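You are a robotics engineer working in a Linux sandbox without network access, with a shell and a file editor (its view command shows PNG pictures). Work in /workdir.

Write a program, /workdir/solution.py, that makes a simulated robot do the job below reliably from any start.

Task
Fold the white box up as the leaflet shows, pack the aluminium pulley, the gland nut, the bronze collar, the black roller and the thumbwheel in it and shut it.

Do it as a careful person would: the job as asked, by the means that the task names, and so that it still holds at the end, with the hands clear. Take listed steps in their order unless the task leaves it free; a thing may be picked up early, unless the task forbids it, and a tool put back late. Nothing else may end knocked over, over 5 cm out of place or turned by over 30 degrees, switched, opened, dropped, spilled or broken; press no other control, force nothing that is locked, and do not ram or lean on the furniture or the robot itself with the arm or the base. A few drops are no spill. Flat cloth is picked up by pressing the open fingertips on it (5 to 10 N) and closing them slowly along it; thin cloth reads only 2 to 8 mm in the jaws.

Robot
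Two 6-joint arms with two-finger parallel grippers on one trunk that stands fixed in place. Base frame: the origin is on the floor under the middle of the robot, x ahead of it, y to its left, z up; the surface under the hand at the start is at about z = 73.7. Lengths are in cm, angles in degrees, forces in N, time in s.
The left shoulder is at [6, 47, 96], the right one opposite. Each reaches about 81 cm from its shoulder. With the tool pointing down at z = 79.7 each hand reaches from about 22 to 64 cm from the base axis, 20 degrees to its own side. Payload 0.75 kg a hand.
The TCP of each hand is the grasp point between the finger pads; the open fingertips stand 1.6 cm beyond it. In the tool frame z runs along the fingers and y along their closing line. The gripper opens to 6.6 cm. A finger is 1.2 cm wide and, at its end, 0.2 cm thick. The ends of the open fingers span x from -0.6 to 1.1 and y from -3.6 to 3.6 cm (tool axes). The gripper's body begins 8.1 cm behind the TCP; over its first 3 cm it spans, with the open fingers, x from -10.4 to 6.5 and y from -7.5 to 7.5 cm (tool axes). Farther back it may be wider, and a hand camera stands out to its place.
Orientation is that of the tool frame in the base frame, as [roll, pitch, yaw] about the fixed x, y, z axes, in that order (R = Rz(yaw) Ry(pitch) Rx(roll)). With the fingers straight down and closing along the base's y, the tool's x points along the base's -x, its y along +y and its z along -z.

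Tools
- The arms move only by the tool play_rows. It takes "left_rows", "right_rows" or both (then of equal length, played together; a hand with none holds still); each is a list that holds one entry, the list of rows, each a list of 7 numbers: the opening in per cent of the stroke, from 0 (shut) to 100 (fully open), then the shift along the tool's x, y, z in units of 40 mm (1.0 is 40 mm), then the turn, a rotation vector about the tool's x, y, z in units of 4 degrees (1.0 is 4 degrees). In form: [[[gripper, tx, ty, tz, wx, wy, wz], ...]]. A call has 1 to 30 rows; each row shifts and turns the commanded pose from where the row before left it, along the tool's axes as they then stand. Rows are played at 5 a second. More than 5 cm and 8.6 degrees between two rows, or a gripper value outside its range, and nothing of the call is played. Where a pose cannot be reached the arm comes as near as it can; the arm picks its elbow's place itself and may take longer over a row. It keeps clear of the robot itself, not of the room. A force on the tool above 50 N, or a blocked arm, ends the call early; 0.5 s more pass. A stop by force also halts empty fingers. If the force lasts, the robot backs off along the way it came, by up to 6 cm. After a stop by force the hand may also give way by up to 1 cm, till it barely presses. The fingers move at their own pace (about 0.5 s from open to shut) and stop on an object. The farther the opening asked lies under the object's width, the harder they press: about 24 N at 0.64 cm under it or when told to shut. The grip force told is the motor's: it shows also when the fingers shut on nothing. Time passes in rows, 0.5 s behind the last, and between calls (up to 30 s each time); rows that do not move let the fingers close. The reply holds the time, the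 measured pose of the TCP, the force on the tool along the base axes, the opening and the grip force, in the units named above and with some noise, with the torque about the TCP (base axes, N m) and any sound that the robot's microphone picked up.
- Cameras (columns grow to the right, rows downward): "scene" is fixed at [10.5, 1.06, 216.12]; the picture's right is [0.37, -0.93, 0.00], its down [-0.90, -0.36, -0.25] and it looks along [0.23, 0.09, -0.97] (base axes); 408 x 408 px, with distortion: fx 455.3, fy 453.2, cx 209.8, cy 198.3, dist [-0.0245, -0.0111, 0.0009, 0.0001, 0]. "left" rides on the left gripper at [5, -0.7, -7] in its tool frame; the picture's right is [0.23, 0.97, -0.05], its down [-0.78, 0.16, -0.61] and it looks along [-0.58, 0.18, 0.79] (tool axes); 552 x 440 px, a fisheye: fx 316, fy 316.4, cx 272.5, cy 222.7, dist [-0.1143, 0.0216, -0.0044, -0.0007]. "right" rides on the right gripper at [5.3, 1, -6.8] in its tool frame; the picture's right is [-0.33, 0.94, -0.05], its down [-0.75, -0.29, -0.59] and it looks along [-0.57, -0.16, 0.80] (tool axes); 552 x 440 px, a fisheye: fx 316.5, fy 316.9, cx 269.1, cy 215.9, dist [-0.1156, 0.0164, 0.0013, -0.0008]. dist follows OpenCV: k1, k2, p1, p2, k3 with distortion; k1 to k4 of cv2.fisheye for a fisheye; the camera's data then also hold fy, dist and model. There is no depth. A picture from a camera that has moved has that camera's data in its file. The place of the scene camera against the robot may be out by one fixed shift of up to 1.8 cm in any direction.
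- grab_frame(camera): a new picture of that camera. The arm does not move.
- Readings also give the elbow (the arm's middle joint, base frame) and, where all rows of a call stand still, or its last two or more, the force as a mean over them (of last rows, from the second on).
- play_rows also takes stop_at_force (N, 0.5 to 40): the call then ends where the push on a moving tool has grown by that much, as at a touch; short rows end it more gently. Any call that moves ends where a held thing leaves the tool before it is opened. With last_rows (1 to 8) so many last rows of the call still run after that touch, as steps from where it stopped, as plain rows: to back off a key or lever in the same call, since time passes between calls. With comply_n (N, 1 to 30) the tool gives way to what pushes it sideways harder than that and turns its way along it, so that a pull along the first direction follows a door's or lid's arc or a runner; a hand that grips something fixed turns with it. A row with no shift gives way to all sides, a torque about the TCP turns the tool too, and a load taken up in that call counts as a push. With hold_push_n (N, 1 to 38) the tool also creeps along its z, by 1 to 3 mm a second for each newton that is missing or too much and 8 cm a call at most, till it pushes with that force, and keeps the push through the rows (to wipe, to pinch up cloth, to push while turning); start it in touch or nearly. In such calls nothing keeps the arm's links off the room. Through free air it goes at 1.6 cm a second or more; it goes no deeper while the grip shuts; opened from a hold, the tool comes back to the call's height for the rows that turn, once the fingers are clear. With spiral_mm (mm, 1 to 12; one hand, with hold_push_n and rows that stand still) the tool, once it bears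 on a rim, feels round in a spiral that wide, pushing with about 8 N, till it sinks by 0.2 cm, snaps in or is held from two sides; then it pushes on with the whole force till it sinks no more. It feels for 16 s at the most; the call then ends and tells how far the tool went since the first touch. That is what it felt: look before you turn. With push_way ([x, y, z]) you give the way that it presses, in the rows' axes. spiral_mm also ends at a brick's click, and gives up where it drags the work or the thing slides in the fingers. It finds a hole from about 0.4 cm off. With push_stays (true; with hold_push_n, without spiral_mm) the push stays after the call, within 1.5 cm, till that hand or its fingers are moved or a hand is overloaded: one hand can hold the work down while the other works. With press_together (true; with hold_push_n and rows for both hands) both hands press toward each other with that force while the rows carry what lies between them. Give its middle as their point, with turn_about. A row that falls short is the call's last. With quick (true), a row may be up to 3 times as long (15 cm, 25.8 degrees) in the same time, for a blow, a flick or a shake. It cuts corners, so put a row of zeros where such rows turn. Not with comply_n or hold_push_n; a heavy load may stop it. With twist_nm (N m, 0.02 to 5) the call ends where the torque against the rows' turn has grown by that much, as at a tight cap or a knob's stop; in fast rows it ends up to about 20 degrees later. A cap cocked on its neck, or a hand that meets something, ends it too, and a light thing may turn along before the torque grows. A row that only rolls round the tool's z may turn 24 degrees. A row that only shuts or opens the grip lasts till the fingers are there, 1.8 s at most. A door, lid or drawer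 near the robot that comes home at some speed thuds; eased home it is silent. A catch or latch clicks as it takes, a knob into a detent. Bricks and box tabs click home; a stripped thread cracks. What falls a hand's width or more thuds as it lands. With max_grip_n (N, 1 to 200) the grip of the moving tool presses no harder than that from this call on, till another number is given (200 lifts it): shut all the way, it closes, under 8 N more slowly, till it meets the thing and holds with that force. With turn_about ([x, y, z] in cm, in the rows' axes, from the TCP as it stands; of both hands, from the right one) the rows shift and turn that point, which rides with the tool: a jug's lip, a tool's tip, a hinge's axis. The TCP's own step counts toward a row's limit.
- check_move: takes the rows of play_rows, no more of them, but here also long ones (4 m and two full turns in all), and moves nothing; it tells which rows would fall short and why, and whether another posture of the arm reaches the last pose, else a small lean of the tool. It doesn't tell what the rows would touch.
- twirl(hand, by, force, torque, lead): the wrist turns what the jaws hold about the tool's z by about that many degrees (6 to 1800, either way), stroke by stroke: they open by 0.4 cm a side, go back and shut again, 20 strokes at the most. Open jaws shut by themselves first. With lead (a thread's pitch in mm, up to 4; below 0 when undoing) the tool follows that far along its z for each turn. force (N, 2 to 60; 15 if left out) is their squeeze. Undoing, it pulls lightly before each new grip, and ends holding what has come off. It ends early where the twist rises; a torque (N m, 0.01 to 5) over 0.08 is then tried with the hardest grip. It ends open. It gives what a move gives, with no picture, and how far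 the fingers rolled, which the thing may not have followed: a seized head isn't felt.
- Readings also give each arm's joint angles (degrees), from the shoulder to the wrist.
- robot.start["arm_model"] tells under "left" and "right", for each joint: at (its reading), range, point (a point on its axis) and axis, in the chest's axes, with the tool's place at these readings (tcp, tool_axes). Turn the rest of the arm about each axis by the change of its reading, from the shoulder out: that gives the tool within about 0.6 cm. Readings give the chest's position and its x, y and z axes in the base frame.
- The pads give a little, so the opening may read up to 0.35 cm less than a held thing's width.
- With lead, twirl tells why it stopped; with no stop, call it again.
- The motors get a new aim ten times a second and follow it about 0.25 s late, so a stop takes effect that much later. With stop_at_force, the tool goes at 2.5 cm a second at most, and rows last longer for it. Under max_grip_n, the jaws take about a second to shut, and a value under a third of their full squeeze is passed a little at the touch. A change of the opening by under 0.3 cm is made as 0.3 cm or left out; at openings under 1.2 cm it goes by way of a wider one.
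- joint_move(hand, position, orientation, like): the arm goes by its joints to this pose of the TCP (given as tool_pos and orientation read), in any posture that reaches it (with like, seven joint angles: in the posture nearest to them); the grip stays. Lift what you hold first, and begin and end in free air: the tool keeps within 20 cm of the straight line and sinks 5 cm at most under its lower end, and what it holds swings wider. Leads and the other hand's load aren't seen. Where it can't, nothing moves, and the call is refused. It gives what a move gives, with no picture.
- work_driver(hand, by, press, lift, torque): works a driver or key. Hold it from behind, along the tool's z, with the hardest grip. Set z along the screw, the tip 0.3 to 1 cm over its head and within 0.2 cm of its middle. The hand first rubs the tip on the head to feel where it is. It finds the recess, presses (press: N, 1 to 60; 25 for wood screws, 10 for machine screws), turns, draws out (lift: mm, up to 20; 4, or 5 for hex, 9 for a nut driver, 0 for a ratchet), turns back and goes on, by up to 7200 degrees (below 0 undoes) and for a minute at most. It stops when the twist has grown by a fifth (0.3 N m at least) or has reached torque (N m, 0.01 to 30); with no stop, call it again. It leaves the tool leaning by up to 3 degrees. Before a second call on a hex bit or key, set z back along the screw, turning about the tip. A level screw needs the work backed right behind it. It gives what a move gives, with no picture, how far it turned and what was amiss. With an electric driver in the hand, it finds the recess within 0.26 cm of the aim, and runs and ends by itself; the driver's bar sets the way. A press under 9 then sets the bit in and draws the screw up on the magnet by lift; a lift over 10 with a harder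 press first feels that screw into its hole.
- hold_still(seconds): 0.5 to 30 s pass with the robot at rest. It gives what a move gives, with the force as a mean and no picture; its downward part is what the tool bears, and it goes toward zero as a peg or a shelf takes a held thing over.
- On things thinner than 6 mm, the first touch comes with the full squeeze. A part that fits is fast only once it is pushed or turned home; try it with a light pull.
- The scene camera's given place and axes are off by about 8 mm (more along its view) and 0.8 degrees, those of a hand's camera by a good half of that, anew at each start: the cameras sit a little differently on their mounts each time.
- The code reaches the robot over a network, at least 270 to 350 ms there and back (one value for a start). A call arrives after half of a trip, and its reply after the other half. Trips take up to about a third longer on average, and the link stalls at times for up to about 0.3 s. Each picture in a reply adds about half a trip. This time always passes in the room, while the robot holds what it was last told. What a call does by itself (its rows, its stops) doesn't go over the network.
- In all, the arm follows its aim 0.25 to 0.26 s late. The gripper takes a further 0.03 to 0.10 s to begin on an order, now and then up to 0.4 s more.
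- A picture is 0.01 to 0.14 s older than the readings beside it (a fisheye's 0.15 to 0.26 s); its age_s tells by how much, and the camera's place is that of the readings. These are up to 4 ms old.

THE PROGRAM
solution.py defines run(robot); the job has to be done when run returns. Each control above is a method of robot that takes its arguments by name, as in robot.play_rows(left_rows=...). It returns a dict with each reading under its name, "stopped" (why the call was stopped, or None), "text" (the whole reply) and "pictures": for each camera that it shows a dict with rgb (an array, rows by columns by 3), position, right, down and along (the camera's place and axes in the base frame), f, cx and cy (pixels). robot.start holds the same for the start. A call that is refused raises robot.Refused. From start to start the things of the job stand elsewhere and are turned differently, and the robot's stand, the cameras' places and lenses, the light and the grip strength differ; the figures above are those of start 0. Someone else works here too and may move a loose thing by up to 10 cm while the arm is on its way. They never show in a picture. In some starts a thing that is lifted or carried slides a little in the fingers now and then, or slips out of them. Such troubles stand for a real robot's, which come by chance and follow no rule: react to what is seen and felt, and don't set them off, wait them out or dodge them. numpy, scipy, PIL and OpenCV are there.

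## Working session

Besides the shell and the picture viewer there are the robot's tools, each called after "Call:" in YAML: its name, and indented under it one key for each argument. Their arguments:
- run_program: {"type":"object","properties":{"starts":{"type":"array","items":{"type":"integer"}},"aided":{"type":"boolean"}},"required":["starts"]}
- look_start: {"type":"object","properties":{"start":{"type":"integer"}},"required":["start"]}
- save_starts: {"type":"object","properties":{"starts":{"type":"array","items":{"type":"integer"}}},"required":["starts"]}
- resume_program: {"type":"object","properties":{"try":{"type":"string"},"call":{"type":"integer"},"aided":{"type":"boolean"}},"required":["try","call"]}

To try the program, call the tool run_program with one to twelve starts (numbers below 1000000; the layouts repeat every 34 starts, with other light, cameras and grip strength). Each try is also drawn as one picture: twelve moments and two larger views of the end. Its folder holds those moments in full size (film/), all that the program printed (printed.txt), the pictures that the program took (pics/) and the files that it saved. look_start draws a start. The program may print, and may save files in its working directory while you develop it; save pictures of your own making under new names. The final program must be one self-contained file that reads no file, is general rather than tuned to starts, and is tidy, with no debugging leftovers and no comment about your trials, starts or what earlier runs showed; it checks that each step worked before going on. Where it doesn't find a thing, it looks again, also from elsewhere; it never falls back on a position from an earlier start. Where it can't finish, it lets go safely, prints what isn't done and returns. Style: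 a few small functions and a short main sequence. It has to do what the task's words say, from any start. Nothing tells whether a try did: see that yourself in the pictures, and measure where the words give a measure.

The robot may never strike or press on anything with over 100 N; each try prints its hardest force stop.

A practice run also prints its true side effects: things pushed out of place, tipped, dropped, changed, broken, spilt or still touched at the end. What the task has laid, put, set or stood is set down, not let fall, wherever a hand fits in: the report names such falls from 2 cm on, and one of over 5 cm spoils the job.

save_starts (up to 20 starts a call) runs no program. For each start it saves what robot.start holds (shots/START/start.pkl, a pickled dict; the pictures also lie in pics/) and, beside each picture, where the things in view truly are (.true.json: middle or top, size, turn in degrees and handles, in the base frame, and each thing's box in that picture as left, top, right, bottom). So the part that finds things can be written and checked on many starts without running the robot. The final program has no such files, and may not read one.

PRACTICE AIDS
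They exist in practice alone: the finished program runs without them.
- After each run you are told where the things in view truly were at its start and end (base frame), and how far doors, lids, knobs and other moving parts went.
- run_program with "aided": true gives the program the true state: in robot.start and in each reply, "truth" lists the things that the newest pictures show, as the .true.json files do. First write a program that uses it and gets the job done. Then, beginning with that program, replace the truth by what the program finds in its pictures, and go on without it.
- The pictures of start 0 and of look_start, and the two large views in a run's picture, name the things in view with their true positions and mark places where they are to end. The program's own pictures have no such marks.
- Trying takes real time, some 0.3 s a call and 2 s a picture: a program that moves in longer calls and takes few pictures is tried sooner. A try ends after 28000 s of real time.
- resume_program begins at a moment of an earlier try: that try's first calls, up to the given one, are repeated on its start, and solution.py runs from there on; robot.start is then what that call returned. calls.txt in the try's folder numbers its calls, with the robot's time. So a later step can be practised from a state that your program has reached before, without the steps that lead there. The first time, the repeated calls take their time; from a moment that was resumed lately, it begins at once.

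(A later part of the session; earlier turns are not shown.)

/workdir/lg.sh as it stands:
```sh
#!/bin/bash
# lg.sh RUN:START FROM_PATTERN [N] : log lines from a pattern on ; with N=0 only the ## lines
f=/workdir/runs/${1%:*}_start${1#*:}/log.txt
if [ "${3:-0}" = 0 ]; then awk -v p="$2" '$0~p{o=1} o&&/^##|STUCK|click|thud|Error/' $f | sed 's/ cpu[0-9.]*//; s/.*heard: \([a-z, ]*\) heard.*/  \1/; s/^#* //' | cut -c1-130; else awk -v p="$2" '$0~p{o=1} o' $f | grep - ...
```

```bash
cd /workdir && mkdir -p bak/src_092 && cp src/*.py bak/src_092/ && cat src/1arm.py && grep -n -A12 '^PARTS' src/*.py
```

```text
"""Fold the white mailer box up, pack the five parts in it and shut it.

The hands' cameras find the flat blank, the leaflet and the parts, and the blank's outline calibrates both arms. For each fold
one hand holds the card down while the other works; the box is first slid, and parts are set aside, till both hands have room.
Lengths are in cm, forces in N, and angles in degrees except for joint angles and yaws, which are in radians.
"""
import contextlib
import copy
import functools
from collections import namedtuple

import cv2
import numpy as np
from scipy.optimize import least_squares
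from scipy.spatial import ConvexHull
from scipy.spatial.distance import cdist
from scipy.spatial.transform import Rotation as Rot

# ---- The arms ----

X, Y, Z = np.eye(3)
SIDE = {'left': 1.0, 'right': -1.0}
OTHER = {'left': 'right', 'right': 'left'}
SHOULDER = {hand: np.array([6, 47 * s, 96]) for hand, s in SIDE.items()}
UPPER_ARM, FOREARM, WRIST_TO_TCP = np.array([5.955, 0.0, 30.0]), 30.0, 19.97
TIP = np.array([0.27, 0.0, 1.58])
TOOL_AXES = np.array([[0, 0, 1.0], [0, 1, 0], [-1, 0, 0]])
JOINT_RANGE = np.radians([[-170, 170], [-100, 67], [20, 174], [-170, 170], [8, 122], [-171, 171]])
STIFFNESS = np.array([80.0, 350, 280, 65, 120, 20])
FRICTION = np.radians([0.25, 0.2, 0.45, 0.08, 0.15, 0.3])
LOAD_FRICTION = np.radians([0, 0.072, 0, 0, 0, 0])
# A joint that is asked for more than this counts as blocked.
MOST_TORQUE = STIFFNESS * np.radians(6.6)
# Balls (middle in tool axes from the fingertips, radius) that cover the open gripper and its cameras.
HAND = np.array([(x, s * y, z, r) for x, y, z, r in [(0, 3.4, -0.5, 0.5), (-0.1, 3.8, -2, 0.9), (-0.3, 4.2, -4, 1.3),
                                                     (-0.5, 5.2, -8, 2.2), (0, 5.4, -11.2, 2.2)] for s in (1, -1)]
                + [(4.8, 0, -9.2, 1.8), (-8, 0, -11.8, 3), (-4, 0, -13.5, 3), (0, 0, -15, 4), (0, 0, -21.5, 4.5)])


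def unit(v):
    return np.asarray(v, float) / np.linalg.norm(v)


def sind(a):
    return np.sin(np.radians(a))


def cosd(a):
    return np.cos(np.radians(a))


def turn(axis, angle):
    """Rotation matrix about a unit axis by an angle in radians."""
    k = np.array([[0, -axis[2], axis[1]], [axis[2], 0, -axis[0]], [-axis[1], axis[0], 0]])
    return np.eye(3) + np.sin(angle) * k + (1 - np.cos(angle)) * k @ k


def rotvec(R):
    return Rot.from_matrix(R).as_rotvec()


def rotmat(v):
    return Rot.from_rotvec(v).as_matrix()


def frame(z, x):
    """Tool orientation with the fingers along z and the camera's side toward x."""
    z = unit(z)
    x = unit(x - z * np.dot(x, z))
    return np.column_stack([x, np.cross(z, x), z])


def chain(hand, q):
    """Joint axes, points on them, fingertip position and tool orientation."""
    s = -SIDE[hand]
    waist = turn(Z, s * q[0])
    shoulder = SHOULDER[hand]
    elbow = shoulder + waist @ turn(Y, q[1]) @ UPPER_ARM
    fore = waist @ turn(Y, q[1] + q[2] - np.pi / 2) @ turn(X, s * q[3])
    wrist = elbow + fore[:, 0] * FOREARM
    R = fore @ turn(Y, q[4]) @ turn(X, s * q[5]) @ TOOL_AXES
    axes = np.array([s * Z, waist[:, 1], waist[:, 1], s * fore[:, 0], fore[:, 1], s * R[:, 2]])
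    return axes, np.array([shoulder, shoulder, elbow, wrist, wrist, wrist]), wrist + R @ (WRIST_TO_TCP * Z + TIP), R


def wrist_from_shoulder(hand, tip, R):
    return tip - R @ (WRIST_TO_TCP * Z + TIP) - SHOULDER[hand]


def solve_joints(hand, tip, R):
    """Joint angles that put the fingertips at a pose, or point the stretched arm at it."""
    s, w = -SIDE[hand], wrist_from_shoulder(hand, tip, R)
    upper, bend = np.linalg.norm(UPPER_ARM), np.arctan2(UPPER_ARM[0], UPPER_ARM[2])
    d = np.clip(np.linalg.norm(w), 1, upper + FOREARM - 0.01)
    lift = np.arccos((upper ** 2 + d ** 2 - FOREARM ** 2) / (2 * upper * d))
    elbow = np.pi - np.arccos((upper ** 2 + FOREARM ** 2 - d ** 2) / (2 * upper * FOREARM))
    arm = [s * np.arctan2(w[1], w[0]), np.arccos(unit(w)[2]) - lift - bend, elbow + bend]
    M = (turn(Z, s * arm[0]) @ turn(Y, arm[1] + arm[2] - np.pi / 2)).T @ R @ TOOL_AXES.T
    return np.array(arm + [s * np.arctan2(M[1, 0], -M[2, 0]), np.arccos(np.clip(M[0, 0], -1, 1)),
                           s * np.arctan2(M[0, 1], M[0, 2])])


def gravity_torque(hand, q):
    axes, points, tip, R = chain(hand, q)
    shoulder, elbow, wrist = points[1:4]
    torque = np.zeros(6)
    for joints, mass, place in ((2, 0.79, 0.31 * shoulder + 0.69 * elbow), (3, 0.73, 0.38 * elbow + 0.62 * wrist),
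                                (6, 0.72, tip + R @ [-1.9, 0, -12.0])):
        torque[:joints] += np.sum(axes * np.cross(place - points, -0.0981 * mass * Z), axis=1)[:joints]
    return torque


def balls(path):
    return np.concatenate([to['tip'] + HAND[:, :3] @ to['R'].T for to in path]), np.tile(HAND[:, 3], len(path))


def gap(these, those):
    """The least distance between two sets of balls."""
    return (cdist(these[0], those[0]) - np.reshape(these[1], (-1, 1)) - those[1]).min()


class Arm:
    """One arm: its readings, its commanded pose and its calibration."""

    def __init__(self, hand, reading):
        self.hand = hand
        self.adjust(np.zeros(11))
        self.lean, self.push, self.grip = np.zeros(6), np.zeros(3), 100.0
        self.read(reading)
        self.command = chain(hand, self.q)[2:]
        self.aim = self.q.copy()
        self.goal = self.pose()

    def adjust(self, errors):
        """Set the joints' offsets and the base's tilt and shift, each in units of its usual size."""
        self.offset = errors[:6] * np.radians([0.6, 0.5, 0.5, 2.5, 2, 2.5])
        self.tilt = rotmat(np.radians([*errors[6:8], 0]) * 0.25)
        self.shift = errors[8:] * 0.3 + SHOULDER[self.hand] - self.tilt @ SHOULDER[self.hand]

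    def read(self, reading):
        h = self.hand
        q = np.radians(np.delete(reading[h + '_joint angles'], 2))
        seen = Rot.from_euler('xyz', reading[h + '_orientation'], degrees=True).as_matrix()
        axes, points, tip, R = chain(h, q)
        A = np.vstack([np.cross(axes, tip - points).T * 0.06, axes.T, np.eye(6)])
        b = np.r_[(reading[h + '_tool_pos'] + seen @ TIP - tip) * 0.06, rotvec(seen @ R.T), np.zeros(6)]
        self.q = q + np.linalg.lstsq(A, b, rcond=None)[0]
        self.width, self.force = reading[h + '_width'], np.array(reading[h + '_ft_force'])

    def pose(self, q=None):
        tip, R = chain(self.hand, (self.q if q is None else q) + self.offset)[2:]
        return self.tilt @ tip + self.shift, self.tilt @ R

    def ideal(self, tip, R, **_):
        return self.hand, (tip - self.shift) @ self.tilt, self.tilt.T @ R

    def joints_for(self, tip, R):
        q = solve_joints(*self.ideal(tip, R)) - self.offset
        if np.any(q < JOINT_RANGE[:, 0]) or np.any(q > JOINT_RANGE[:, 1]):
            raise Stuck(f'the {self.hand} hand cannot reach {np.round(tip, 1)}')
        return q

    def slack(self, path):
        """How much reach, joint travel and waist torque is left along a path, in cm (4 degrees or 0.2 N m count as one)."""
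        q = np.unwrap([solve_joints(*self.ideal(**to)) - self.offset for to in path], axis=0)
        q -= 2 * np.pi * np.round(q.mean(axis=0) / (2 * np.pi))
        reach = max(np.linalg.norm(wrist_from_shoulder(*self.ideal(**to))) for to in path)
        travel = np.minimum(q.min(axis=0) - JOINT_RANGE[:, 0], JOINT_RANGE[:, 1] - q.max(axis=0))
        twist = max(abs(np.cross(to['tip'] - SHOULDER[self.hand], to.get('push', Z))[2]) for to in path) / 100
        return np.r_[59.3 - reach, np.degrees(travel) / 4, (MOST_TORQUE[0] - twist) / 0.2]

    def give(self, way):
        """How far the tips yield along a direction, in cm for each newton."""
        axes, points, tip, _ = chain(self.hand, self.q)
        return np.sum((np.cross(axes, tip - points) @ way) ** 2 / STIFFNESS) / 100

    def rows_to(self, tip, R, grip, push):
        """Rows that bring the true fingertips to a pose, allowing for sag, friction and a wanted push."""
        q = self.joints_for(tip, R)
        self.lean = np.clip(self.lean + (q - self.aim) / np.radians(0.06), -1, 1)
        self.aim, self.goal, self.grip, self.push = q, (tip, R), grip, push
        axes, points = chain(self.hand, q)[:2]
        weight, torque = gravity_torque(self.hand, q), np.cross(axes, tip - points) @ push / 100
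        q = q + (torque / max(1, *np.abs(torque) / MOST_TORQUE) - weight) / STIFFNESS
        q = q + self.lean * (FRICTION + LOAD_FRICTION * np.abs(weight))
        (p0, R0), (p1, R1) = self.command, chain(self.hand, q)[2:]
        self.command = p1, R1
        shift, spin = p1 - R1 @ TIP - p0 + R0 @ TIP, rotvec(R0.T @ R1)
        n = int(max(np.linalg.norm(shift) / 4.8, np.linalg.norm(spin) / np.radians(8.4))) + 1
        return [[float(v) for v in (grip, *(shift @ R0 @ rotmat(spin * i / n) / n / 4), *(np.degrees(spin) / n / 4))]
                for i in range(n)]


class Stuck(Exception):
    """A step cannot be carried out."""


class Unseen(Stuck):
    """A thing shows in none of the pictures."""


class Hands:
    """Both arms. free_air(points) tells how far some points are from everything but the hands."""

    def __init__(self, robot, free_air):
        self.robot, self.free_air = robot, free_air
        self.arm = {h: Arm(h, robot.start) for h in SIDE}
        self.reply, self.clicks = robot.start, 0

    def take(self, reply):
        self.reply = reply
        self.clicks += str(reply.get('heard')).count('click')
        for arm in self.arm.values():
            arm.read(reply)
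        dev_reply(self, reply)  # dev
        if reply['stopped']:
            raise Stuck(reply['stopped'])

    def crowding(self, hand, start, end):
        """How close a swing between two sets of joint angles comes to anything, and how far it sinks, summed along it."""
        arm, (tip, R) = self.arm[hand], self.arm[OTHER[hand]].goal
        path = [dict(zip(('tip', 'R'), arm.pose(q))) for q in np.linspace(start, end, int(10 * np.abs(end - start).max()) + 2)]
        (points, radii), other = balls(path), balls([dict(tip=tip, R=R)])
        gaps = np.minimum(self.free_air(points), (cdist(points, other[0]) - other[1]).min(axis=1)) - radii
        heights = np.array([to['tip'][2] for to in path])
        gaps = np.minimum(gaps.reshape(len(path), -1).min(axis=1), heights - min(heights[[0, -1]]) + 6)
        return np.maximum(2.5 - gaps, 0).sum()

    def swing(self, hand, aim):
        arm = self.arm[hand]
        q = aim - gravity_torque(hand, aim) / STIFFNESS
        tip, R = chain(hand, q)[2:]
        for _ in range(4):
            with contextlib.suppress(self.robot.Refused):
                reply = self.robot.joint_move(hand=hand, position=(tip - R @ TIP).tolist(),
                                              orientation=Rot.from_matrix(R).as_euler('xyz', degrees=True).tolist(),
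                                              like=np.insert(np.degrees(q), 2, 0).tolist())
                arm.lean = np.sign(aim - arm.aim)
                arm.command, arm.aim, arm.goal, arm.push = (tip, R), aim, arm.pose(aim), 0 * Z
                return self.take(reply)
        raise Stuck(f'the {hand} arm finds no way to {np.round(tip, 1)}')

    def go(self, hand, to):
        """Swing by the joints through free air to a waypoint, with the shoulder raised on the way where that is needed."""
        start, end = self.arm[hand].q, self.arm[hand].joints_for(to['tip'], to['R'])
        ways = [[end]] + [[start + t * (end - start) - [0, lift, 0, 0, 0, 0] for t in stops] + [end]
                          for lift in (0.2, 0.45) for stops in ([0.5], [0], [1], [0, 1])]

        def cost(way):
            return sum(3 + self.crowding(hand, a, b) for a, b in zip([start] + way, way))
        dev_way(hand, to, ways, cost)  # dev
        for aim in ways[0] if cost(ways[0]) < 6 else min(ways, key=cost):
            self.swing(hand, aim)

    def park(self, hand):
        rest = np.array([28, 44 * SIDE[hand], 104.0])
        if not np.allclose(self.arm[hand].goal[0], rest):
            self.go(hand, dict(tip=rest, R=frame(-Z, -X)))

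    def play(self, paths, step=2.5, wait=0):
        """Run each hand through its waypoints (dicts of tip, R, grip, push), both hands in step."""
        rows = {h: [] for h in paths}
        for points in zip(*paths.values()):
            legs, n = {}, 1
            for h, to in zip(paths, points):
                arm = self.arm[h]
                p, R = arm.goal
                shift, spin = to.get('tip', p) - p, rotvec(R.T @ to.get('R', R))
                legs[h] = p, shift, R, spin, to.get('grip', arm.grip), arm.push, to.get('push', arm.push) - arm.push
                n = max(n, np.linalg.norm(shift) / step, np.linalg.norm(spin) / np.radians(7), np.linalg.norm(legs[h][-1]) / 4)
            for t in np.linspace(0, 1, int(np.ceil(n)) + 1)[1:]:
                for h, (p, shift, R, spin, grip, push, more) in legs.items():
                    rows[h] += self.arm[h].rows_to(p + t * shift, R @ rotmat(t * spin), grip, push + t * more)
                for h in rows:
                    rows[h] += [[rows[h][-1][0]] + [0.0] * 6] * (max(map(len, rows.values())) - len(rows[h]))
        for h in rows:
            rows[h] += [[rows[h][-1][0]] + [0.0] * 6] * wait
        for i in range(0, max(map(len, rows.values())), 30):
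            self.take(self.robot.play_rows(**{h + '_rows': [rows[h][i:i + 30]] for h in rows}))

    def move(self, hand, step=2.5, wait=0, **to):
        self.play({hand: [to]}, step, wait)

    def follow(self, hand, path, step=1.5):
        """Play a path. A waypoint may name a pause in seconds; shut fingers have to hold something then."""
        ends = sorted({i + 1 for i, to in enumerate(path) if 'pause' in to} | {len(path)})
        for start, end in zip([0] + ends, ends):
            last = path[end - 1]
            self.play({hand: path[start:end]}, step, wait=round(5 * last.get('pause', 0)))
            if 'pause' in last and last['grip'] == 0 and self.arm[hand].width < 0.1:
                raise Stuck(f'the {hand} hand holds nothing')

    def run_path(self, hand, path, step=2.5):
        self.go(hand, path[0])
        self.follow(hand, path, step)

    def open(self, hand):
        """Open the fingers and let the arm come to rest."""
        self.arm[hand].grip = 100
        self.take(self.robot.play_rows(**{hand + '_rows': [[[100] + [0] * 6] * 3]}))

    def let_go(self, *which):
        tips = {hand: self.arm[hand].pose()[0] for hand in which}
        self.play({hand: [dict(push=0 * Z, tip=tip), dict(tip=tip + 10 * Z)] for hand, tip in tips.items()})

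    def retreat(self):
        """Open both hands where they are, draw them back and park them."""
        for hand, arm in sorted(self.arm.items(), key=lambda item: -item[1].push[2]):
            tip, R = arm.pose()
            if tip[2] < 100:
                with contextlib.suppress(Stuck):
                    if arm.width < 3:
                        self.open(hand)
                for way in (4 * Z + 2 * unit(SHOULDER[hand] - tip) - 5 * R[:, 2], 8 * Z, 8 * Z + 4 * unit(tip - SHOULDER[hand])):
                    with contextlib.suppress(Stuck):
                        self.go(hand, dict(tip=tip + way, R=R))
                        break
            with contextlib.suppress(Stuck):
                self.park(hand)
src/3see.py:248:PARTS = {
src/3see.py-249-    'aluminium pulley': (2.52, 0.5, (0, 0.2, 0.45), (-4.3, -3.5)),
src/3see.py-250-    'gland nut': (1.75, 0.82, (0, 0, -0.3), (-4.8, 4.3)),
src/3see.py-251-    'bronze collar': (1.35, 0.9, (0, -0.25, -0.35), (4.9, 4.3)),
src/3see.py-252-    'black roller': (2.07, 0.37, (-0.8, -0.6, -0.3), (4.6, -3.7)),
src/3see.py-253-    'thumbwheel': (1.77, 0.35, (0, -1, -0.9), (0.3, 0.7)),
src/3see.py-254-}
src/3see.py-255-PART_HEIGHT = 1.8
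src/3see.py-256-
src/3see.py-257-
src/3see.py-258-def with_edges(colours):
src/3see.py-259-    """Colours followed by their edges, which are vectors at twice the edge's direction."""
src/3see.py-260-    dy, dx = np.gradient(colours, axis=(0, 1))
```

```bash
cd /workdir && cat src/4job.py; ls dev tmp | head -150
```

```text
# ---- Finding things and finding room ----

# First views of the table: the fingertips' x and y, and how far the fingers lean ahead and inward.
SURVEY = [(28, 46, -3, 0), (42, 44, 15, 0), (40, 18, 28, 10), (33, 15, 6, 12), (29, 14, -8, 8)]


def stand_gap(points):
    return ((points - [STAND_EDGE, 0, STAND_TOP]) @ np.array([X, unit([0.15, 0, 1])]).T).max(axis=1)


def leaning(way, tilt):
    return way * sind(tilt) - Z * cosd(tilt)


def outward(hand, point):
    return unit((point - SHOULDER[hand]) * [1, 1, 0])


def nearer_hand(point):
    return 'left' if point[1] > 0 else 'right'


class Job:
    """The hands, and what their cameras have found of the box, the parts, the table and the leaflet."""

    def __init__(self, robot):
        self.robot, self.hands, self.done = robot, Hands(robot, self.free_air), set()
        self.box = self.leaflet = self.table = self.ground = self.parts = None
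        self.camera = {hand: Camera(arm, self.picture(hand)) for hand, arm in self.hands.arm.items()}

    def picture(self, hand):
        return self.robot.grab_frame(camera=hand)['pictures'][hand]

    def snap(self, hand, to):
        self.hands.go(hand, to)
        self.hands.open(hand)
        return self.camera[hand].view(self.picture(hand))

    def room(self, hand, path):
        """What a path has left, in cm, from each of the arm's limits, from the leaflet and from the robot's stand."""
        points, radii = balls(path)
        return [*self.hands.arm[hand].slack(path), (self.leaflet.gap(points) - radii).min(), (stand_gap(points) - radii).min()]

    def free_air(self, points):
        gaps = [stand_gap(points)]
        if self.leaflet:
            gaps += [self.leaflet.gap(points), cdist(points, self.box.points()).min(axis=1), points[:, 2] - self.box.middle[2] - 2]
        return np.min(gaps, axis=0)

    def survey_views(self, shift=0):
        views = {}
        for hand, s in SIDE.items():
            self.hands.park(OTHER[hand])
            views[hand] = [self.snap(hand, dict(tip=np.array([x, s * (y + shift), 106.0]),
                                                R=frame([sind(ahead), -s * sind(inward), -1], -X)))
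                           for x, y, ahead, inward in SURVEY]
            self.hands.park(hand)
        return views

    def close_poses(self, hand, count=6):
        """Poses that look at the blank from close by, with the arm's joints as different as they can be."""
        chance, arm, camera, poses = np.random.default_rng(0), self.hands.arm[hand], self.camera[hand], []
        for x, y, swing, tilt, roll in chance.uniform([-4, -5, -1, 5, -2.3], [4, 18, 1, 55, 2.3], (500, 5)):
            target = self.box.at([x, y, 0])
            way = turn(Z, swing) @ outward(hand, target)
            R = frame(leaning(way, tilt), -way) @ turn(Z, roll)
            to = dict(tip=target - R @ (28 * camera.aim + camera.mount.place), R=R)
            if to['tip'][2] > target[2] + 11 and min(self.room(hand, [to])) > 3 and self.leaflet.gap(to['tip'][None]) > 18:
                poses.append((arm.joints_for(**to), to))
        chosen = poses[:1]
        while len(chosen) < min(count, len(poses)):
            chosen.append(max(poses, key=lambda pose: min(np.linalg.norm(pose[0] - q) for q, _ in chosen)))
        return [to for _, to in sorted(chosen, key=lambda pose: pose[0][5])]

    def study(self, views):
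        for hand, own in views.items():
            if self.camera[hand].learn(own) < 0.7:
                raise Stuck(f'the {hand} camera does not show its fingers')
        return [self.camera[hand].read(view) for hand, own in views.items() for view in own]

    def survey(self, attempt):
        """Find everything on the table, and calibrate the arms against the flat blank."""
        taken, arms = self.survey_views(2 * attempt), self.hands.arm.values()
        views = self.study(taken)
        self.box = find_blank(views, 74)
        errors = calibrate(arms, views, self.box, np.zeros(22), (40, 30, 20, 12, 6, 3))
        self.leaflet = Leaflet(views, self.box)
        for hand in SIDE:
            taken[hand] = taken[hand] + [self.snap(hand, to) for to in self.close_poses(hand)]
            self.hands.park(hand)
        calibrate(arms, self.study(taken), self.box, errors, (30, 15, 8, 4, 3, 3))
        self.leaflet, self.table = Leaflet(views, self.box), find_table(views, self.box)
        self.ground = self.box.middle[2] - HALF_CARD
        self.parts = find_parts(views, [48, 0, self.ground], (30, 62), 0.2)

    def lookout(self, hand, target, height):
        """The steepest view of a point from a height for which the hand has room."""
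        camera, (tip, R) = self.camera[hand], self.hands.arm[OTHER[hand]].goal
        others = balls([dict(tip=tip, R=R)]), (self.box.points(), 0)

        def pose(tilt):
            R = frame(leaning(outward(hand, target), tilt), -X)
            sight = R @ camera.aim
            return dict(tip=target + sight * height / sight[2] - R @ camera.mount.place, R=R)
        return max(map(pose, range(0, 50, 5)),
                   key=lambda to: min(2, *self.room(hand, [to]), *[gap(balls([to]), other) - 4 for other in others]))

    def view_of(self, hand, target, height):
        return self.camera[hand].read(self.snap(hand, self.lookout(hand, target, height)))

    def view_of_box(self, hand):
        return self.view_of(hand, self.box.at([0, 12 if hand == self.box.lid_hand else -2, 0]), 41)

    def look(self, hoped=()):
        """Find the box again with both hands' cameras, and how far some folds have come that were hoped for."""
        views = []
        for hand in SIDE:
            self.hands.park(OTHER[hand])
            views.append(self.view_of_box(hand))
            self.hands.park(hand)
        loose = [name for name in ('back wall', 'lid') if self.box.fold[name]]
        guesses = [{name: share * hoped[name] for name in hoped} for share in (1, 0.6, 0.3) if hoped] + [{}]
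        fits = [track(views, self.leaflet, self.box.moved(self.box.place(), guess), loose, hoped) for guess in guesses]
        self.box = max(fits, key=lambda fit: fit[1])[0]
        return views

    def glance(self, hand):
        """Find the box again while the other hand holds it."""
        before = self.box.middle
        self.box = track([self.view_of_box(hand)], self.leaflet, self.box)[0]
        if np.linalg.norm(self.box.middle - before) > 1.5:
            raise Stuck('the box has moved')

    def find_part(self, name):
        """Look at a part from close by; if it is not where it was, look over the whole table."""
        for shift in (0, 5, 10):
            if name in self.parts:
                spot = self.parts.pop(name)
                self.hands.park(OTHER[nearer_hand(spot)])
                self.parts |= find_parts([self.view_of(nearer_hand(spot), spot, 27)], spot, (12, 12), 0.28)
                if name in self.parts:
                    return self.parts[name]
            views = [self.camera[hand].read(view) for hand, own in self.survey_views(shift).items() for view in own]
            self.parts |= find_parts(views, [48, 0, self.ground], (30, 62), 0.2)
        raise Unseen(f'the {name} is not to be seen')


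def best_place(job, box, plan, result):
    """The nearest place with room for the paths of plan(box) and for the box, before and after it is folded as in result."""
    shapes = box.local(np.array([box.points(), box.moved(box.place(), result).points()]))
    nearest = np.where(shapes[..., 2].max(axis=0) > 1, STAND_EDGE, STAND_EDGE - 6)
    on_table = [[-9.5 if result.get('lid', 0) > 80 else -4, y, 0] for y in (-6, 8)]

    def room(place):
        trial = box.moved(place)
        points = trial.at(shapes)
        return np.r_[np.ravel([job.room(*work) for work in plan(trial).items()]), job.leaflet.gap(points[0]).min(),
                     (points[..., 0] - nearest).min(), job.table.inside(trial.at(on_table))]

    def settle(first):
        def cramp(d):
            left = room(here + d * scale)
            return np.r_[np.minimum(left - 2.2, 0), 3 * np.minimum(left - 0.8, 0), 0.04 * d]
        place = here + least_squares(cramp, first, ftol=0.01, x_scale=5).x * scale
        return place, room(place).min()
    here, scale = box.place(), np.array([1, 1, 0.05])
    best = here, room(here).min()
    for first in ([0, 0, 0], [0, -10, 6], [0, 10, -6], [0, -10, -6], [0, 10, 6]):
        if best[1] < 0.9:
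            found = settle(first)
            best = found if found[1] > best[1] + 0.3 else best
    DEV['room'] = room(best[0])  # dev
    return best[0]


def toward_box(box, hand):
    return -Y if hand == box.lid_hand else Y


def waypoint(box, point, z, x, grip=100, finger=0 * X, push=0 * X):
    """Puts the lowest corner of the fingertips, or of the pad on the side `finger`, at a point of the box."""
    A = box.axes()
    R = frame(A @ z, A @ x)
    corner = -0.49 * np.clip(R[2, 0] * 5, -1, 1) * R[:, 0] + np.sign(R[:, 1] @ A @ finger) * 0.033 * grip * R[:, 1]
    return dict(tip=box.at(point) - corner, R=R, grip=grip, push=A @ push)


def hold_path(box, hand, spot, force=33):
    """Down from above until the fingertips press on a spot of the blank; steeper and wider between upright walls."""
    walled = box.fold['front wall'] > 45 and hand == box.front_hand
    distance = np.linalg.norm((box.at([*spot, 0]) - SHOULDER[hand])[:2])
    way, tilt = toward_box(box, hand), min(20 if walled else 38, np.interp(distance, [35, 54], [0, 38]))
    return [waypoint(box, [*spot, z], leaning(way, tilt), -way, grip=100 if walled else 50, push=-f * Z)
            for z, f in ((10, 0), (0.7, 0), (HALF_CARD, force))]
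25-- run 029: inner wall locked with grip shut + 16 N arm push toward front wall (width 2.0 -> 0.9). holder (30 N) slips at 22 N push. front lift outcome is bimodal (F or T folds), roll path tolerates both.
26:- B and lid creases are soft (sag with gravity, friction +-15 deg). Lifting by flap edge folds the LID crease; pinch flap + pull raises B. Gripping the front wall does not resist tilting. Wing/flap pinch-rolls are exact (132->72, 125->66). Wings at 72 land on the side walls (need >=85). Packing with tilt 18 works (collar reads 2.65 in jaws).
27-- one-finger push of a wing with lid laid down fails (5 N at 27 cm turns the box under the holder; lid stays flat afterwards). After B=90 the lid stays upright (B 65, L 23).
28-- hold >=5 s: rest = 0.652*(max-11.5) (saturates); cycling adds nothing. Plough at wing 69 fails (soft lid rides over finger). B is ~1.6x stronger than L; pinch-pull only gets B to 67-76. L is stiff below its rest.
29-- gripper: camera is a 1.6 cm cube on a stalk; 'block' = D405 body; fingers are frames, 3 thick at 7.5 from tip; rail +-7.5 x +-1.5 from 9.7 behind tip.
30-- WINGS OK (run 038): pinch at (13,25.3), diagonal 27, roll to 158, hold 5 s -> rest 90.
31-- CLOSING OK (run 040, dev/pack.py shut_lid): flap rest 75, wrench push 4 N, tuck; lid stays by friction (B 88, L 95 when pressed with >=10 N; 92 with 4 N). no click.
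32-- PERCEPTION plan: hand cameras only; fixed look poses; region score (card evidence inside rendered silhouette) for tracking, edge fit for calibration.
--
dev:
arm.py
base0.py
box.py
cam.py
cheat.py
devlog.py
dry.py
e1.py
e10.py
e11.py
e12.py
e13.py
e14.py
e15.py
e16.py
e17.py
e18.py
e19.py
e2.py
e20.py
e21.py
e22.py
e23.py
e2lib.py
e3.py
e4.py
e5.py
e6.py
e7.py
e8.py
e9.py
flat.py
kin.py
lid.py
p0.py
pack.py
see.py
steps.py
wrap.py
x0.py
x1.py
y0.py
y1.py
y10.py
y11.py
y12.py
y2.py
y3.py
y4.py
y5.py
y9.py

tmp:
L.py
a.png
a.txt
a1.py
att.py
b.txt
blob.py
cal1.pkl
cal10.pkl
cal13.pkl
cal14.pkl
cal17.pkl
cal23.pkl
cal29.pkl
cal30.pkl
cal31.pkl
cal33.pkl
cal7.pkl
cal9.pkl
d1.py
dry.txt
dry1.txt
dry10.txt
dry100.txt
dry101.txt
dry102.txt
dry103.txt
dry104.txt
dry105.txt
dry106.txt
dry107.txt
dry108.txt
dry109.txt
dry110.txt
dry111.txt
dry112.txt
dry113.txt
dry114.txt
dry115.txt
dry116.txt
dry117.txt
dry118.txt
dry119.txt
dry120.txt
dry121.txt
dry122.txt
dry123.txt
dry124.txt
dry125.txt
dry126.txt
dry127.txt
dry128.txt
dry129.txt
dry13.txt
dry130.txt
dry131.txt
dry132.txt
dry133.txt
dry14.txt
dry17.txt
dry23.txt
dry29.txt
dry30.txt
dry31.txt
dry33.txt
dry7.txt
dry9.txt
e.py
e1.py
e2.py
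ed.py
ends.py
ends2.py
fin.py
fits.pkl
fr.sh
fw.sh
g1.py
g2.py
g3.py
geom.py
id.py
id2.py
k.py
lat.py
lay1.pkl
lay10.pkl
lay100.pkl
lay101.pkl
lay102.pkl
lay103.pkl
lay104.pkl
lay105.pkl
lay106.pkl
lay107.pkl
lay108.pkl
```

```bash
cd /workdir && ls -d */ | head -30; ls tries 2>/dev/null | tail -5; cat mky.py tmp/r7.py tmp/fw.sh dev/y11.py dev/y12.py; ./lg.sh 074:171 'COLLAR\|collar' 30
```

```text
bak/
dev/
dev_ok040/
pics/
runs/
shots/
src/
start0/
tmp/
# mky.py EXPERIMENT_FILE STEP RUN:START... : dev build that goes on from the program's own state before a step (no truth needed)
import sys,pickle,base64,zlib,subprocess,numpy as np
D=[]
for s in sys.argv[3:]:
    d='/workdir/runs/%s_start%s'%tuple(s.split(':')); t=[float(l.split()[1]) for l in open(d+'/log.txt') if 'STEP '+sys.argv[2] in l][0]
    f=open(d+'/looks.pkl','rb'); first=l=pickle.load(f)
    while float(l['t'])<=t: last=l; l=pickle.load(f)
    for c in first['camera'].values(): c['clear']=c['clear'].astype(np.uint8)
    D.append(dict(state=last['state'],camera=first['camera']))
blob=base64.b85encode(zlib.compress(pickle.dumps(D)))
open('/workdir/tmp/blob.py','w').write(f'''
import base64, zlib
SAVED = pickle.loads(zlib.decompress(base64.b85decode({blob!r})))
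def revive(o):
    if isinstance(o, dict):
        d = {{k: revive(v) for k, v in o.items() if k != '__class__'}}
        if '__class__' in o: c = globals()[o['__class__']]; x = c.__new__(c); x.__dict__.update(d); return x
        return d
    return type(o)(revive(v) for v in o) if isinstance(o, (list, tuple)) else o
def restore(robot):
    job = Job(robot)
    l = min(revive(SAVED), key=lambda l: sum(np.abs(np.subtract(c.mount.focal + c.mount.centre, job.camera[h].mount.focal + job.camera[h].mount.centre)).sum() for h, c in l['camera'].items()))
    job.__dict__.update(l['state'])
    for h, c in l['camera'].items():
        a = job.hands.arm[h]; a.offset, a.tilt, a.shift = c.arm.offset, c.arm.tilt, c.arm.shift; a.goal = a.pose(); c.arm = a; c.clear = c.clear.astype(np.float32)
    job.camera = l['camera']; DEV['H'] = job.hands; DEV['box'] = job.box
    return job
def run(robot):
    try: experiment(restore(robot))
    except Exception: log('## CRASH', traceback.format_exc()); print(traceback.format_exc()[-120:])
    log('###', clock(), 'END')
''')
subprocess.run(['/workdir/mk.sh','tmp/blob.py',sys.argv[1]])
# r7.py RUN:START STEPNAME : the call at which a step begins
import sys,glob
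r,s=sys.argv[1].split(':'); d=f'/workdir/runs/{r}_start{s}'
t=[float(l.split()[1]) for l in open(d+'/log.txt') if 'STEP '+sys.argv[2] in l][0]
print(d[14:],t,[l.split()[0] for l in open(d+'/calls.txt') if l[0].isdigit() and float(l.split()[1])<=t+0.6][-1])
python mky.py $1 'front wall' 074:172 063:125 063:132 064:136 063:128 064:139 064:159 074:176 074:171 063:129 063:133
def experiment(job):
    persist(job, fold, *(FOLDS + [SHUT])[6:])
def experiment(job):
    real = G['latch_inner_wall']
    def once(job):
        G['latch_inner_wall'] = real
        against_holder(job, job.box.front_hand, [latch_pose(job.box, 1.4, 24, 8)] * 8)
        against_holder(job, job.box.front_hand, [latch_pose(job.box, 1.4, 100), latch_pose(job.box, 9, 100)])
        raise Stuck('test')
    G['latch_inner_wall'] = once
    persist(job, fold, *(FOLDS + [SHUT])[6:])
## 118 survey box[33.4 -4.3 -13.7] err[0.0 0.0 0.0]  (33.2, -3.9, 74.5, -13.4, 0) z 74.66 rms 0.35 leaf [62 4 75] cpu6.1 roller[58 30]e[-0.1 -0.1] pul
### 118 STEP far side
## 125 part collar[56 10]e[0.1 -0.1] cpu0.1
## 125 move bronze collar left [56 10 75] [64 36 75] tilt 18
## 152 glance p26 box[33.5 -4.5 -13.7] err[0.1 -0.2 0.0] Rs=0/0 cpu0.1
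156 r[12.7 -2.1 12.0] e[0.21 0.40 1.06] F[2 2 5] w6.6 Rfe=0 I=0 T=0 F=0 Rs=0 Lbe=0 B=0 Ls=0 Lw=0 Lid=0 Lfe=0 Rbe=0 Fl=0 Rw=0
158 r[12.7 -2.6 1.0] e[0.15 -0.01 0.20] F[-9 -5 10] w6.5
160 r[11.8 -2.4 1.0] e[-0.22 0.24 0.11] F[15 1 -3] w6.6
161
165 l[-5.4 -2.7 0.5] e[-0.12 -0.02 0.05] F[0 6 28] w3.1 r[13.1 -2.5 3.5] e[0.11 0.03 0.19] F[-10 -6 3] w6.6 Rs=15
167 r[11.8 -2.4 1.1] e[0.31 0.12 -0.13] F[11 7 -6] w6.6
169 r[10.8 -2.2 4.0] e[0.58 0.29 0.52] F[14 5 -8] w6.6 Rs=37
171 r[8.8 -2.3 5.3] e[0.49 0.16 0.51] F[13 4 -4] w6.6 Rs=67
173 r[5.7 -2.3 5.1] e[-0.18 0.33 0.18] F[12 4 -2] w6.6 Rs=105
174 r[3.9 -2.3 4.0] e[0.00 0.32 0.25] F[5 0 9] w6.6 Rfe=-1 Rs=135 Rbe=-1
176 r[4.2 -2.1 3.2] e[1.16 0.24 0.91] F[7 1 14] w6.6 Rfe=-11 Rs=141 Rbe=-11
178 r[4.1 -2.1 3.0] e[1.08 0.25 0.73] F[12 4 14] w6.6 Rfe=-18 Rs=143 Rbe=-18
179 r[4.0 -2.1 2.9] e[0.94 0.29 0.57] F[16 8 14] w6.6 Rfe=-27 Rs=146 Rbe=-27
180 Rfe=-30 Rs=148 Rbe=-30
181 r[3.9 -2.1 2.7] e[0.87 0.27 0.44] F[16 7 14] w6.6 Rfe=-35 Rs=149 Rbe=-35
187 r[8.2 -2.5 11.6] e[-0.18 0.15 0.07] F[-1 -1 -6] w6.6 Rs=91
190 r[4.2 -39.2 29.6] e[0.38 0.25 0.22] F[6 2 4] w6.6
193 l[-5.6 -2.9 10.6] e[-0.18 -0.15 0.13] F[-0 2 -6] w3.3
## 207 look p28 box[33.4 -4.5 -13.7] err[-0.0 -0.0 0.0] Rs=90/91 cpu0.1
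### 207 STEP near side
210 l[12.0 37.4 18.6] e[-0.09 0.32 0.52] F[-13 5 -2] w6.6
## 212 part roller[58 30]e[-0.1 -0.1] cpu0.1
## 212 move black roller left [59 30 75] [58 42 75] tilt 18
214 l[16.6 39.5 10.3] e[0.36 -0.37 0.96] F[4 -2 4] w6.6
216 l[16.3 40.0 0.6] e[0.17 0.16 0.25] F[3 -0 4] w6.6awk: warning: escape sequence `\|' treated as plain `|'
```

```bash
cd /workdir && ls runs/073_start171 runs/073_start171/pics | head -90; sed -n '1,3p' runs/073_start171/calls.txt; grep -n -i 'left the\|thud\|stop' runs/073_start171/calls.txt | head; grep -n 'STEP' runs/074_start171/log.txt
```

```text
runs/073_start171:
calls.txt
film
film.png
pics
printed.txt
solution.py

runs/073_start171/pics:
000_left.json
000_left.png
000_right.json
000_right.png
000_scene.json
000_scene.png
001_left.json
001_left.png
002_right.json
002_right.png
007_left.json
007_left.png
010_left.json
010_left.png
014_left.json
014_left.png
018_left.json
018_left.png
021_left.json
021_left.png
026_right.json
026_right.png
030_right.json
030_right.png
034_right.json
034_right.png
037_right.json
037_right.png
041_right.json
041_right.png
047_left.json
047_left.png
051_left.json
051_left.png
056_left.json
056_left.png
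060_left.json
060_left.png
063_left.json
063_left.png
067_left.json
067_left.png
073_right.json
073_right.png
078_right.json
078_right.png
082_right.json
082_right.png
085_right.json
085_right.png
089_right.json
089_right.png
094_right.json
094_right.png
099_left.json
099_left.png
1000_right.json
1000_right.png
1003_right.json
1003_right.png
1007_left.json
1007_left.png
1010_left.json
1010_left.png
1013_left.json
1013_left.png
1016_left.json
1016_left.png
1019_left.json
1019_left.png
1022_left.json
1022_left.png
1026_right.json
1026_right.png
1029_right.json
1029_right.png
1032_right.json
1032_right.png
1035_right.json
1035_right.png
1038_right.json
1 0.2 s grab_frame
2 0.8 s grab_frame
3 2.9 s joint_move
4:### 118 STEP far side
27:### 207 STEP near side
65:### 315 STEP near front ear
78:### 365 STEP near back ear
91:### 418 STEP far back ear
111:### 496 STEP far front ear
131:### 574 STEP front wall
183:### 694 STEP back wall
225:### 851 STEP far wing
238:### 908 STEP near wing
258:### 996 STEP flap
278:### 1081 STEP PULLEY
293:### 1120 STEP NUT
308:### 1161 STEP COLLAR
323:### 1202 STEP ROLLER
338:### 1243 STEP THUMBWHEEL
353:### 1284 STEP lid
```

```bash
cd /workdir && sed -n '278,353p' runs/074_start171/log.txt | cut -c1-190; awk '$2>1150 && $2<1260' runs/073_start171/calls.txt | head -70
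```

```text
### 1081 STEP PULLEY
1083 r[-3.0 -33.3 19.4] e[-0.17 -0.29 0.18] F[-8 -4 -2] w6.6 box=(33.6,0.7,74.5,8.3,0) 
1084  
## 1084 part pulley[40 -34]e[-0.1 0.0] cpu0.1 
## 1084 move aluminium pulley right [40 -34 75] [30 -4 75] tilt 18
1087 r[2.0 -34.8 10.0] e[0.53 0.06 0.64] F[2 0 4] w6.6  
1089 r[1.3 -34.8 0.2] e[-0.11 0.01 -0.19] F[3 0 4] w6.6  
1091  
1098 r[-3.9 -5.5 8.6] e[0.77 -2.15 7.94] F[-6 -10 1] w4.9 box=(33.6,0.7,74.5,8.5,0) 
1100 r[-4.3 -3.2 0.8] e[0.01 0.07 0.17] F[2 2 3] w4.9  
1102  
1104 r[-4.2 -3.1 9.6] e[0.08 0.17 -0.01] F[1 -1 -6] w6.0  
1105 r[-4.1 -3.0 8.9] e[0.16 0.30 0.25] F[1 2 4] w6.0  
1107 r[-11.8 -42.6 29.5] e[0.36 0.24 0.20] F[7 2 4] w6.0 box=(33.6,0.7,74.5,8.0,0) 
## 1120 look p77 box[33.8 0.0 8.1] err[0.0 -0.3 0.4] B=14/17 Lid=20/17 Fl=75/74 cpu0.3 
### 1120 STEP NUT
1123 r[6.9 -29.2 19.5] e[-0.10 -0.34 0.36] F[-10 -5 -2] w6.6 box=(33.6,0.7,74.5,8.4,0) 
1124  
## 1124 part nut[49 -29]e[-0.0 0.1] cpu0.1 
## 1124 move gland nut right [49 -29 75] [28 4 75] tilt 18
1127 r[11.9 -30.1 10.2] e[0.39 0.49 0.89] F[1 1 4] w6.6  
1129 r[11.4 -30.4 0.6] e[0.00 0.11 0.26] F[1 2 3] w6.6  
1131 r[11.5 -30.6 0.5] e[0.13 -0.01 0.17] F[1 1 4] w3.3  
1138 r[-3.3 1.0 8.6] e[1.98 -3.25 7.95] F[-6 -11 0] w3.3 box=(33.6,0.7,74.5,8.5,0) 
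1140 r[-4.8 4.5 0.8] e[-0.01 -0.03 0.19] F[1 -0 6] w3.3  
1142  
1144 r[-4.8 4.7 9.5] e[-0.05 0.20 -0.12] F[-1 -1 -5] w4.4  
1145 r[-4.7 4.8 8.7] e[0.06 0.22 0.08] F[1 2 4] w4.4  
1147 r[-11.6 -42.6 29.5] e[0.39 0.19 0.20] F[6 1 4] w4.4 box=(33.6,0.7,74.5,8.0,0) 
## 1161 look p80 box[33.8 0.0 8.1] err[0.0 -0.3 0.4] B=15/17 Lid=18/17 Fl=75/74 cpu0.3 
### 1161 STEP COLLAR
1163 l[28.6 31.2 19.1] e[-0.09 0.31 0.56] F[-14 4 -3] w6.6 box=(33.6,0.7,74.5,8.3,0) 
1165  
## 1165 part collar[64 36]e[-0.0 0.0] cpu0.1 
## 1165 move bronze collar left [64 36 75] [38 5 75] tilt 18
1167 l[35.5 31.3 10.6] e[0.39 -0.18 1.29] F[2 -1 3] w6.6  
1169 l[35.4 31.5 0.7] e[0.26 0.04 0.31] F[2 -1 3] w6.6  
1171 l[35.5 31.5 0.6] e[0.39 0.05 0.20] F[-0 -0 4] w2.6  
1178 l[8.9 7.6 11.7] e[3.41 4.11 11.05] F[-10 8 -0] w2.6  
1181 l[4.8 3.9 0.8] e[-0.04 -0.12 0.15] F[1 -2 3] w2.6 box=(33.6,0.7,74.5,8.5,0) 
1183  
1185 l[4.6 4.0 9.5] e[-0.27 -0.09 -0.11] F[-0 0 -7] w3.8 box=(33.6,0.7,74.5,8.4,0) 
1186 l[4.7 4.0 8.7] e[-0.20 -0.06 0.04] F[1 -2 4] w3.8  
1188 l[0.8 44.2 29.6] e[0.39 -0.14 0.23] F[7 -2 4] w3.8 box=(33.6,0.7,74.5,8.0,0) 
## 1202 look p83 box[33.8 0.0 8.1] err[0.0 -0.3 0.4] B=15/17 Lid=18/17 Fl=75/74 cpu0.2 
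### 1202 STEP ROLLER
1204 l[25.3 37.4 18.5] e[-0.19 0.24 0.45] F[-13 2 -3] w6.5 box=(33.6,0.7,74.5,8.3,0) 
1205  
## 1205 part roller[58 42]e[-0.1 -0.1] cpu0.1 
## 1205 move black roller left [58 42 75] [39 -3 75] tilt 18
1208 l[30.5 37.9 10.4] e[0.42 -0.21 1.03] F[3 -1 4] w6.5  
1210 l[30.2 38.3 0.5] e[0.01 0.11 0.19] F[3 -1 2] w6.5  
1212 l[30.2 38.3 0.3] e[0.06 0.12 -0.01] F[1 -2 4] w4.0  
1219 l[7.1 0.1 8.7] e[1.95 4.39 8.04] F[-10 12 1] w4.0 box=(33.6,0.7,74.5,8.4,0) 
1222 l[4.5 -4.2 0.9] e[-0.06 -0.29 0.28] F[2 -3 4] w4.0 box=(33.6,0.7,74.5,8.5,0) 
1224  
1226 l[4.3 -4.2 9.6] e[-0.22 -0.30 -0.05] F[-0 1 -5] w5.1  
1227 l[4.4 -4.3 8.8] e[-0.10 -0.38 0.20] F[1 -3 4] w5.1  
1229 l[0.8 44.1 29.6] e[0.41 -0.15 0.22] F[8 -1 4] w5.1 box=(33.6,0.7,74.5,8.0,0) 
## 1243 look p86 box[34.0 0.0 8.3] err[0.2 -0.3 0.6] B=16/17 Lid=17/17 Fl=75/74 cpu0.3 
### 1243 STEP THUMBWHEEL
1245 r[10.3 -37.1 19.5] e[-0.18 -0.29 0.35] F[-11 -4 -2] w6.6 box=(33.6,0.7,74.5,8.3,0) 
1246  
## 1246 part thumbwheel[54 -36]e[0.0 0.0] cpu0.1 
## 1246 move thumbwheel right [54 -36 75] [34 1 75] tilt 18
1249 r[15.3 -38.4 10.3] e[0.43 0.40 0.98] F[3 0 4] w6.6  
1251 r[15.0 -38.6 0.3] e[0.14 0.12 -0.02] F[2 1 4] w6.6  
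1253 r[14.9 -38.7 0.2] e[0.07 0.02 -0.16] F[0 0 4] w3.5  
1260 r[1.2 -1.7 8.5] e[1.28 -2.53 7.88] F[-9 -10 0] w3.5 box=(33.6,0.7,74.5,8.5,0) 
1263 r[0.4 1.0 0.7] e[0.04 0.06 0.07] F[2 3 4] w3.5  
1265  
1267 r[0.3 1.1 9.7] e[-0.06 0.16 0.04] F[-1 -0 -6] w4.6  
1268 r[0.3 1.0 8.9] e[-0.06 0.10 0.33] F[1 2 3] w4.6  
1270 r[-11.9 -42.5 29.5] e[0.38 0.25 0.18] F[7 2 3] w4.6 box=(33.6,0.7,74.5,8.0,0) 
## 1284 look p89 box[34.0 0.0 8.3] err[0.2 -0.3 0.6] B=14/17 Lid=18/17 Fl=75/74 cpu0.3 
### 1284 STEP lid
538 1150.2 s joint_move
539 1151.7 s play_rows
540 1152.0 s grab_frame
541 1153.6 s joint_move
542 1155.1 s play_rows
543 1155.5 s grab_frame
544 1157.0 s joint_move
545 1158.5 s play_rows
546 1158.9 s grab_frame
547 1161.0 s joint_move
548 1162.2 s joint_move
549 1163.7 s play_rows
550 1164.0 s grab_frame
551 1165.7 s joint_move
552 1167.2 s play_rows
553 1167.6 s grab_frame
554 1169.7 s joint_move
555 1171.1 s play_rows
556 1171.5 s grab_frame
557 1173.1 s joint_move
558 1174.6 s play_rows
559 1175.0 s grab_frame
560 1176.5 s joint_move
561 1177.9 s play_rows
562 1178.3 s grab_frame
563 1180.5 s joint_move
564 1184.1 s joint_move
565 1185.6 s play_rows
566 1186.0 s grab_frame
567 1188.4 s joint_move
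568 1189.8 s play_rows
569 1190.2 s grab_frame
570 1191.9 s joint_move
571 1193.4 s play_rows
572 1193.8 s grab_frame
573 1195.9 s joint_move
574 1197.3 s play_rows
575 1197.7 s grab_frame
576 1199.3 s joint_move
577 1200.8 s play_rows
578 1201.2 s grab_frame
579 1202.7 s joint_move
580 1204.2 s play_rows
581 1204.6 s grab_frame
582 1206.6 s joint_move
583 1208.0 s joint_move
584 1209.5 s play_rows
585 1209.8 s grab_frame
586 1211.5 s joint_move
587 1213.0 s play_rows
588 1213.4 s grab_frame
589 1215.5 s joint_move
590 1216.9 s play_rows
591 1217.4 s grab_frame
592 1219.0 s joint_move
593 1220.5 s play_rows
594 1220.9 s grab_frame
595 1222.4 s joint_move
596 1223.8 s play_rows
597 1224.2 s grab_frame
598 1226.2 s joint_move
599 1229.7 s joint_move
600 1231.2 s play_rows
601 1231.6 s grab_frame
602 1234.2 s joint_move
603 1235.7 s play_rows
604 1236.2 s grab_frame
605 1237.8 s joint_move
606 1239.3 s play_rows
607 1239.7 s grab_frame
```

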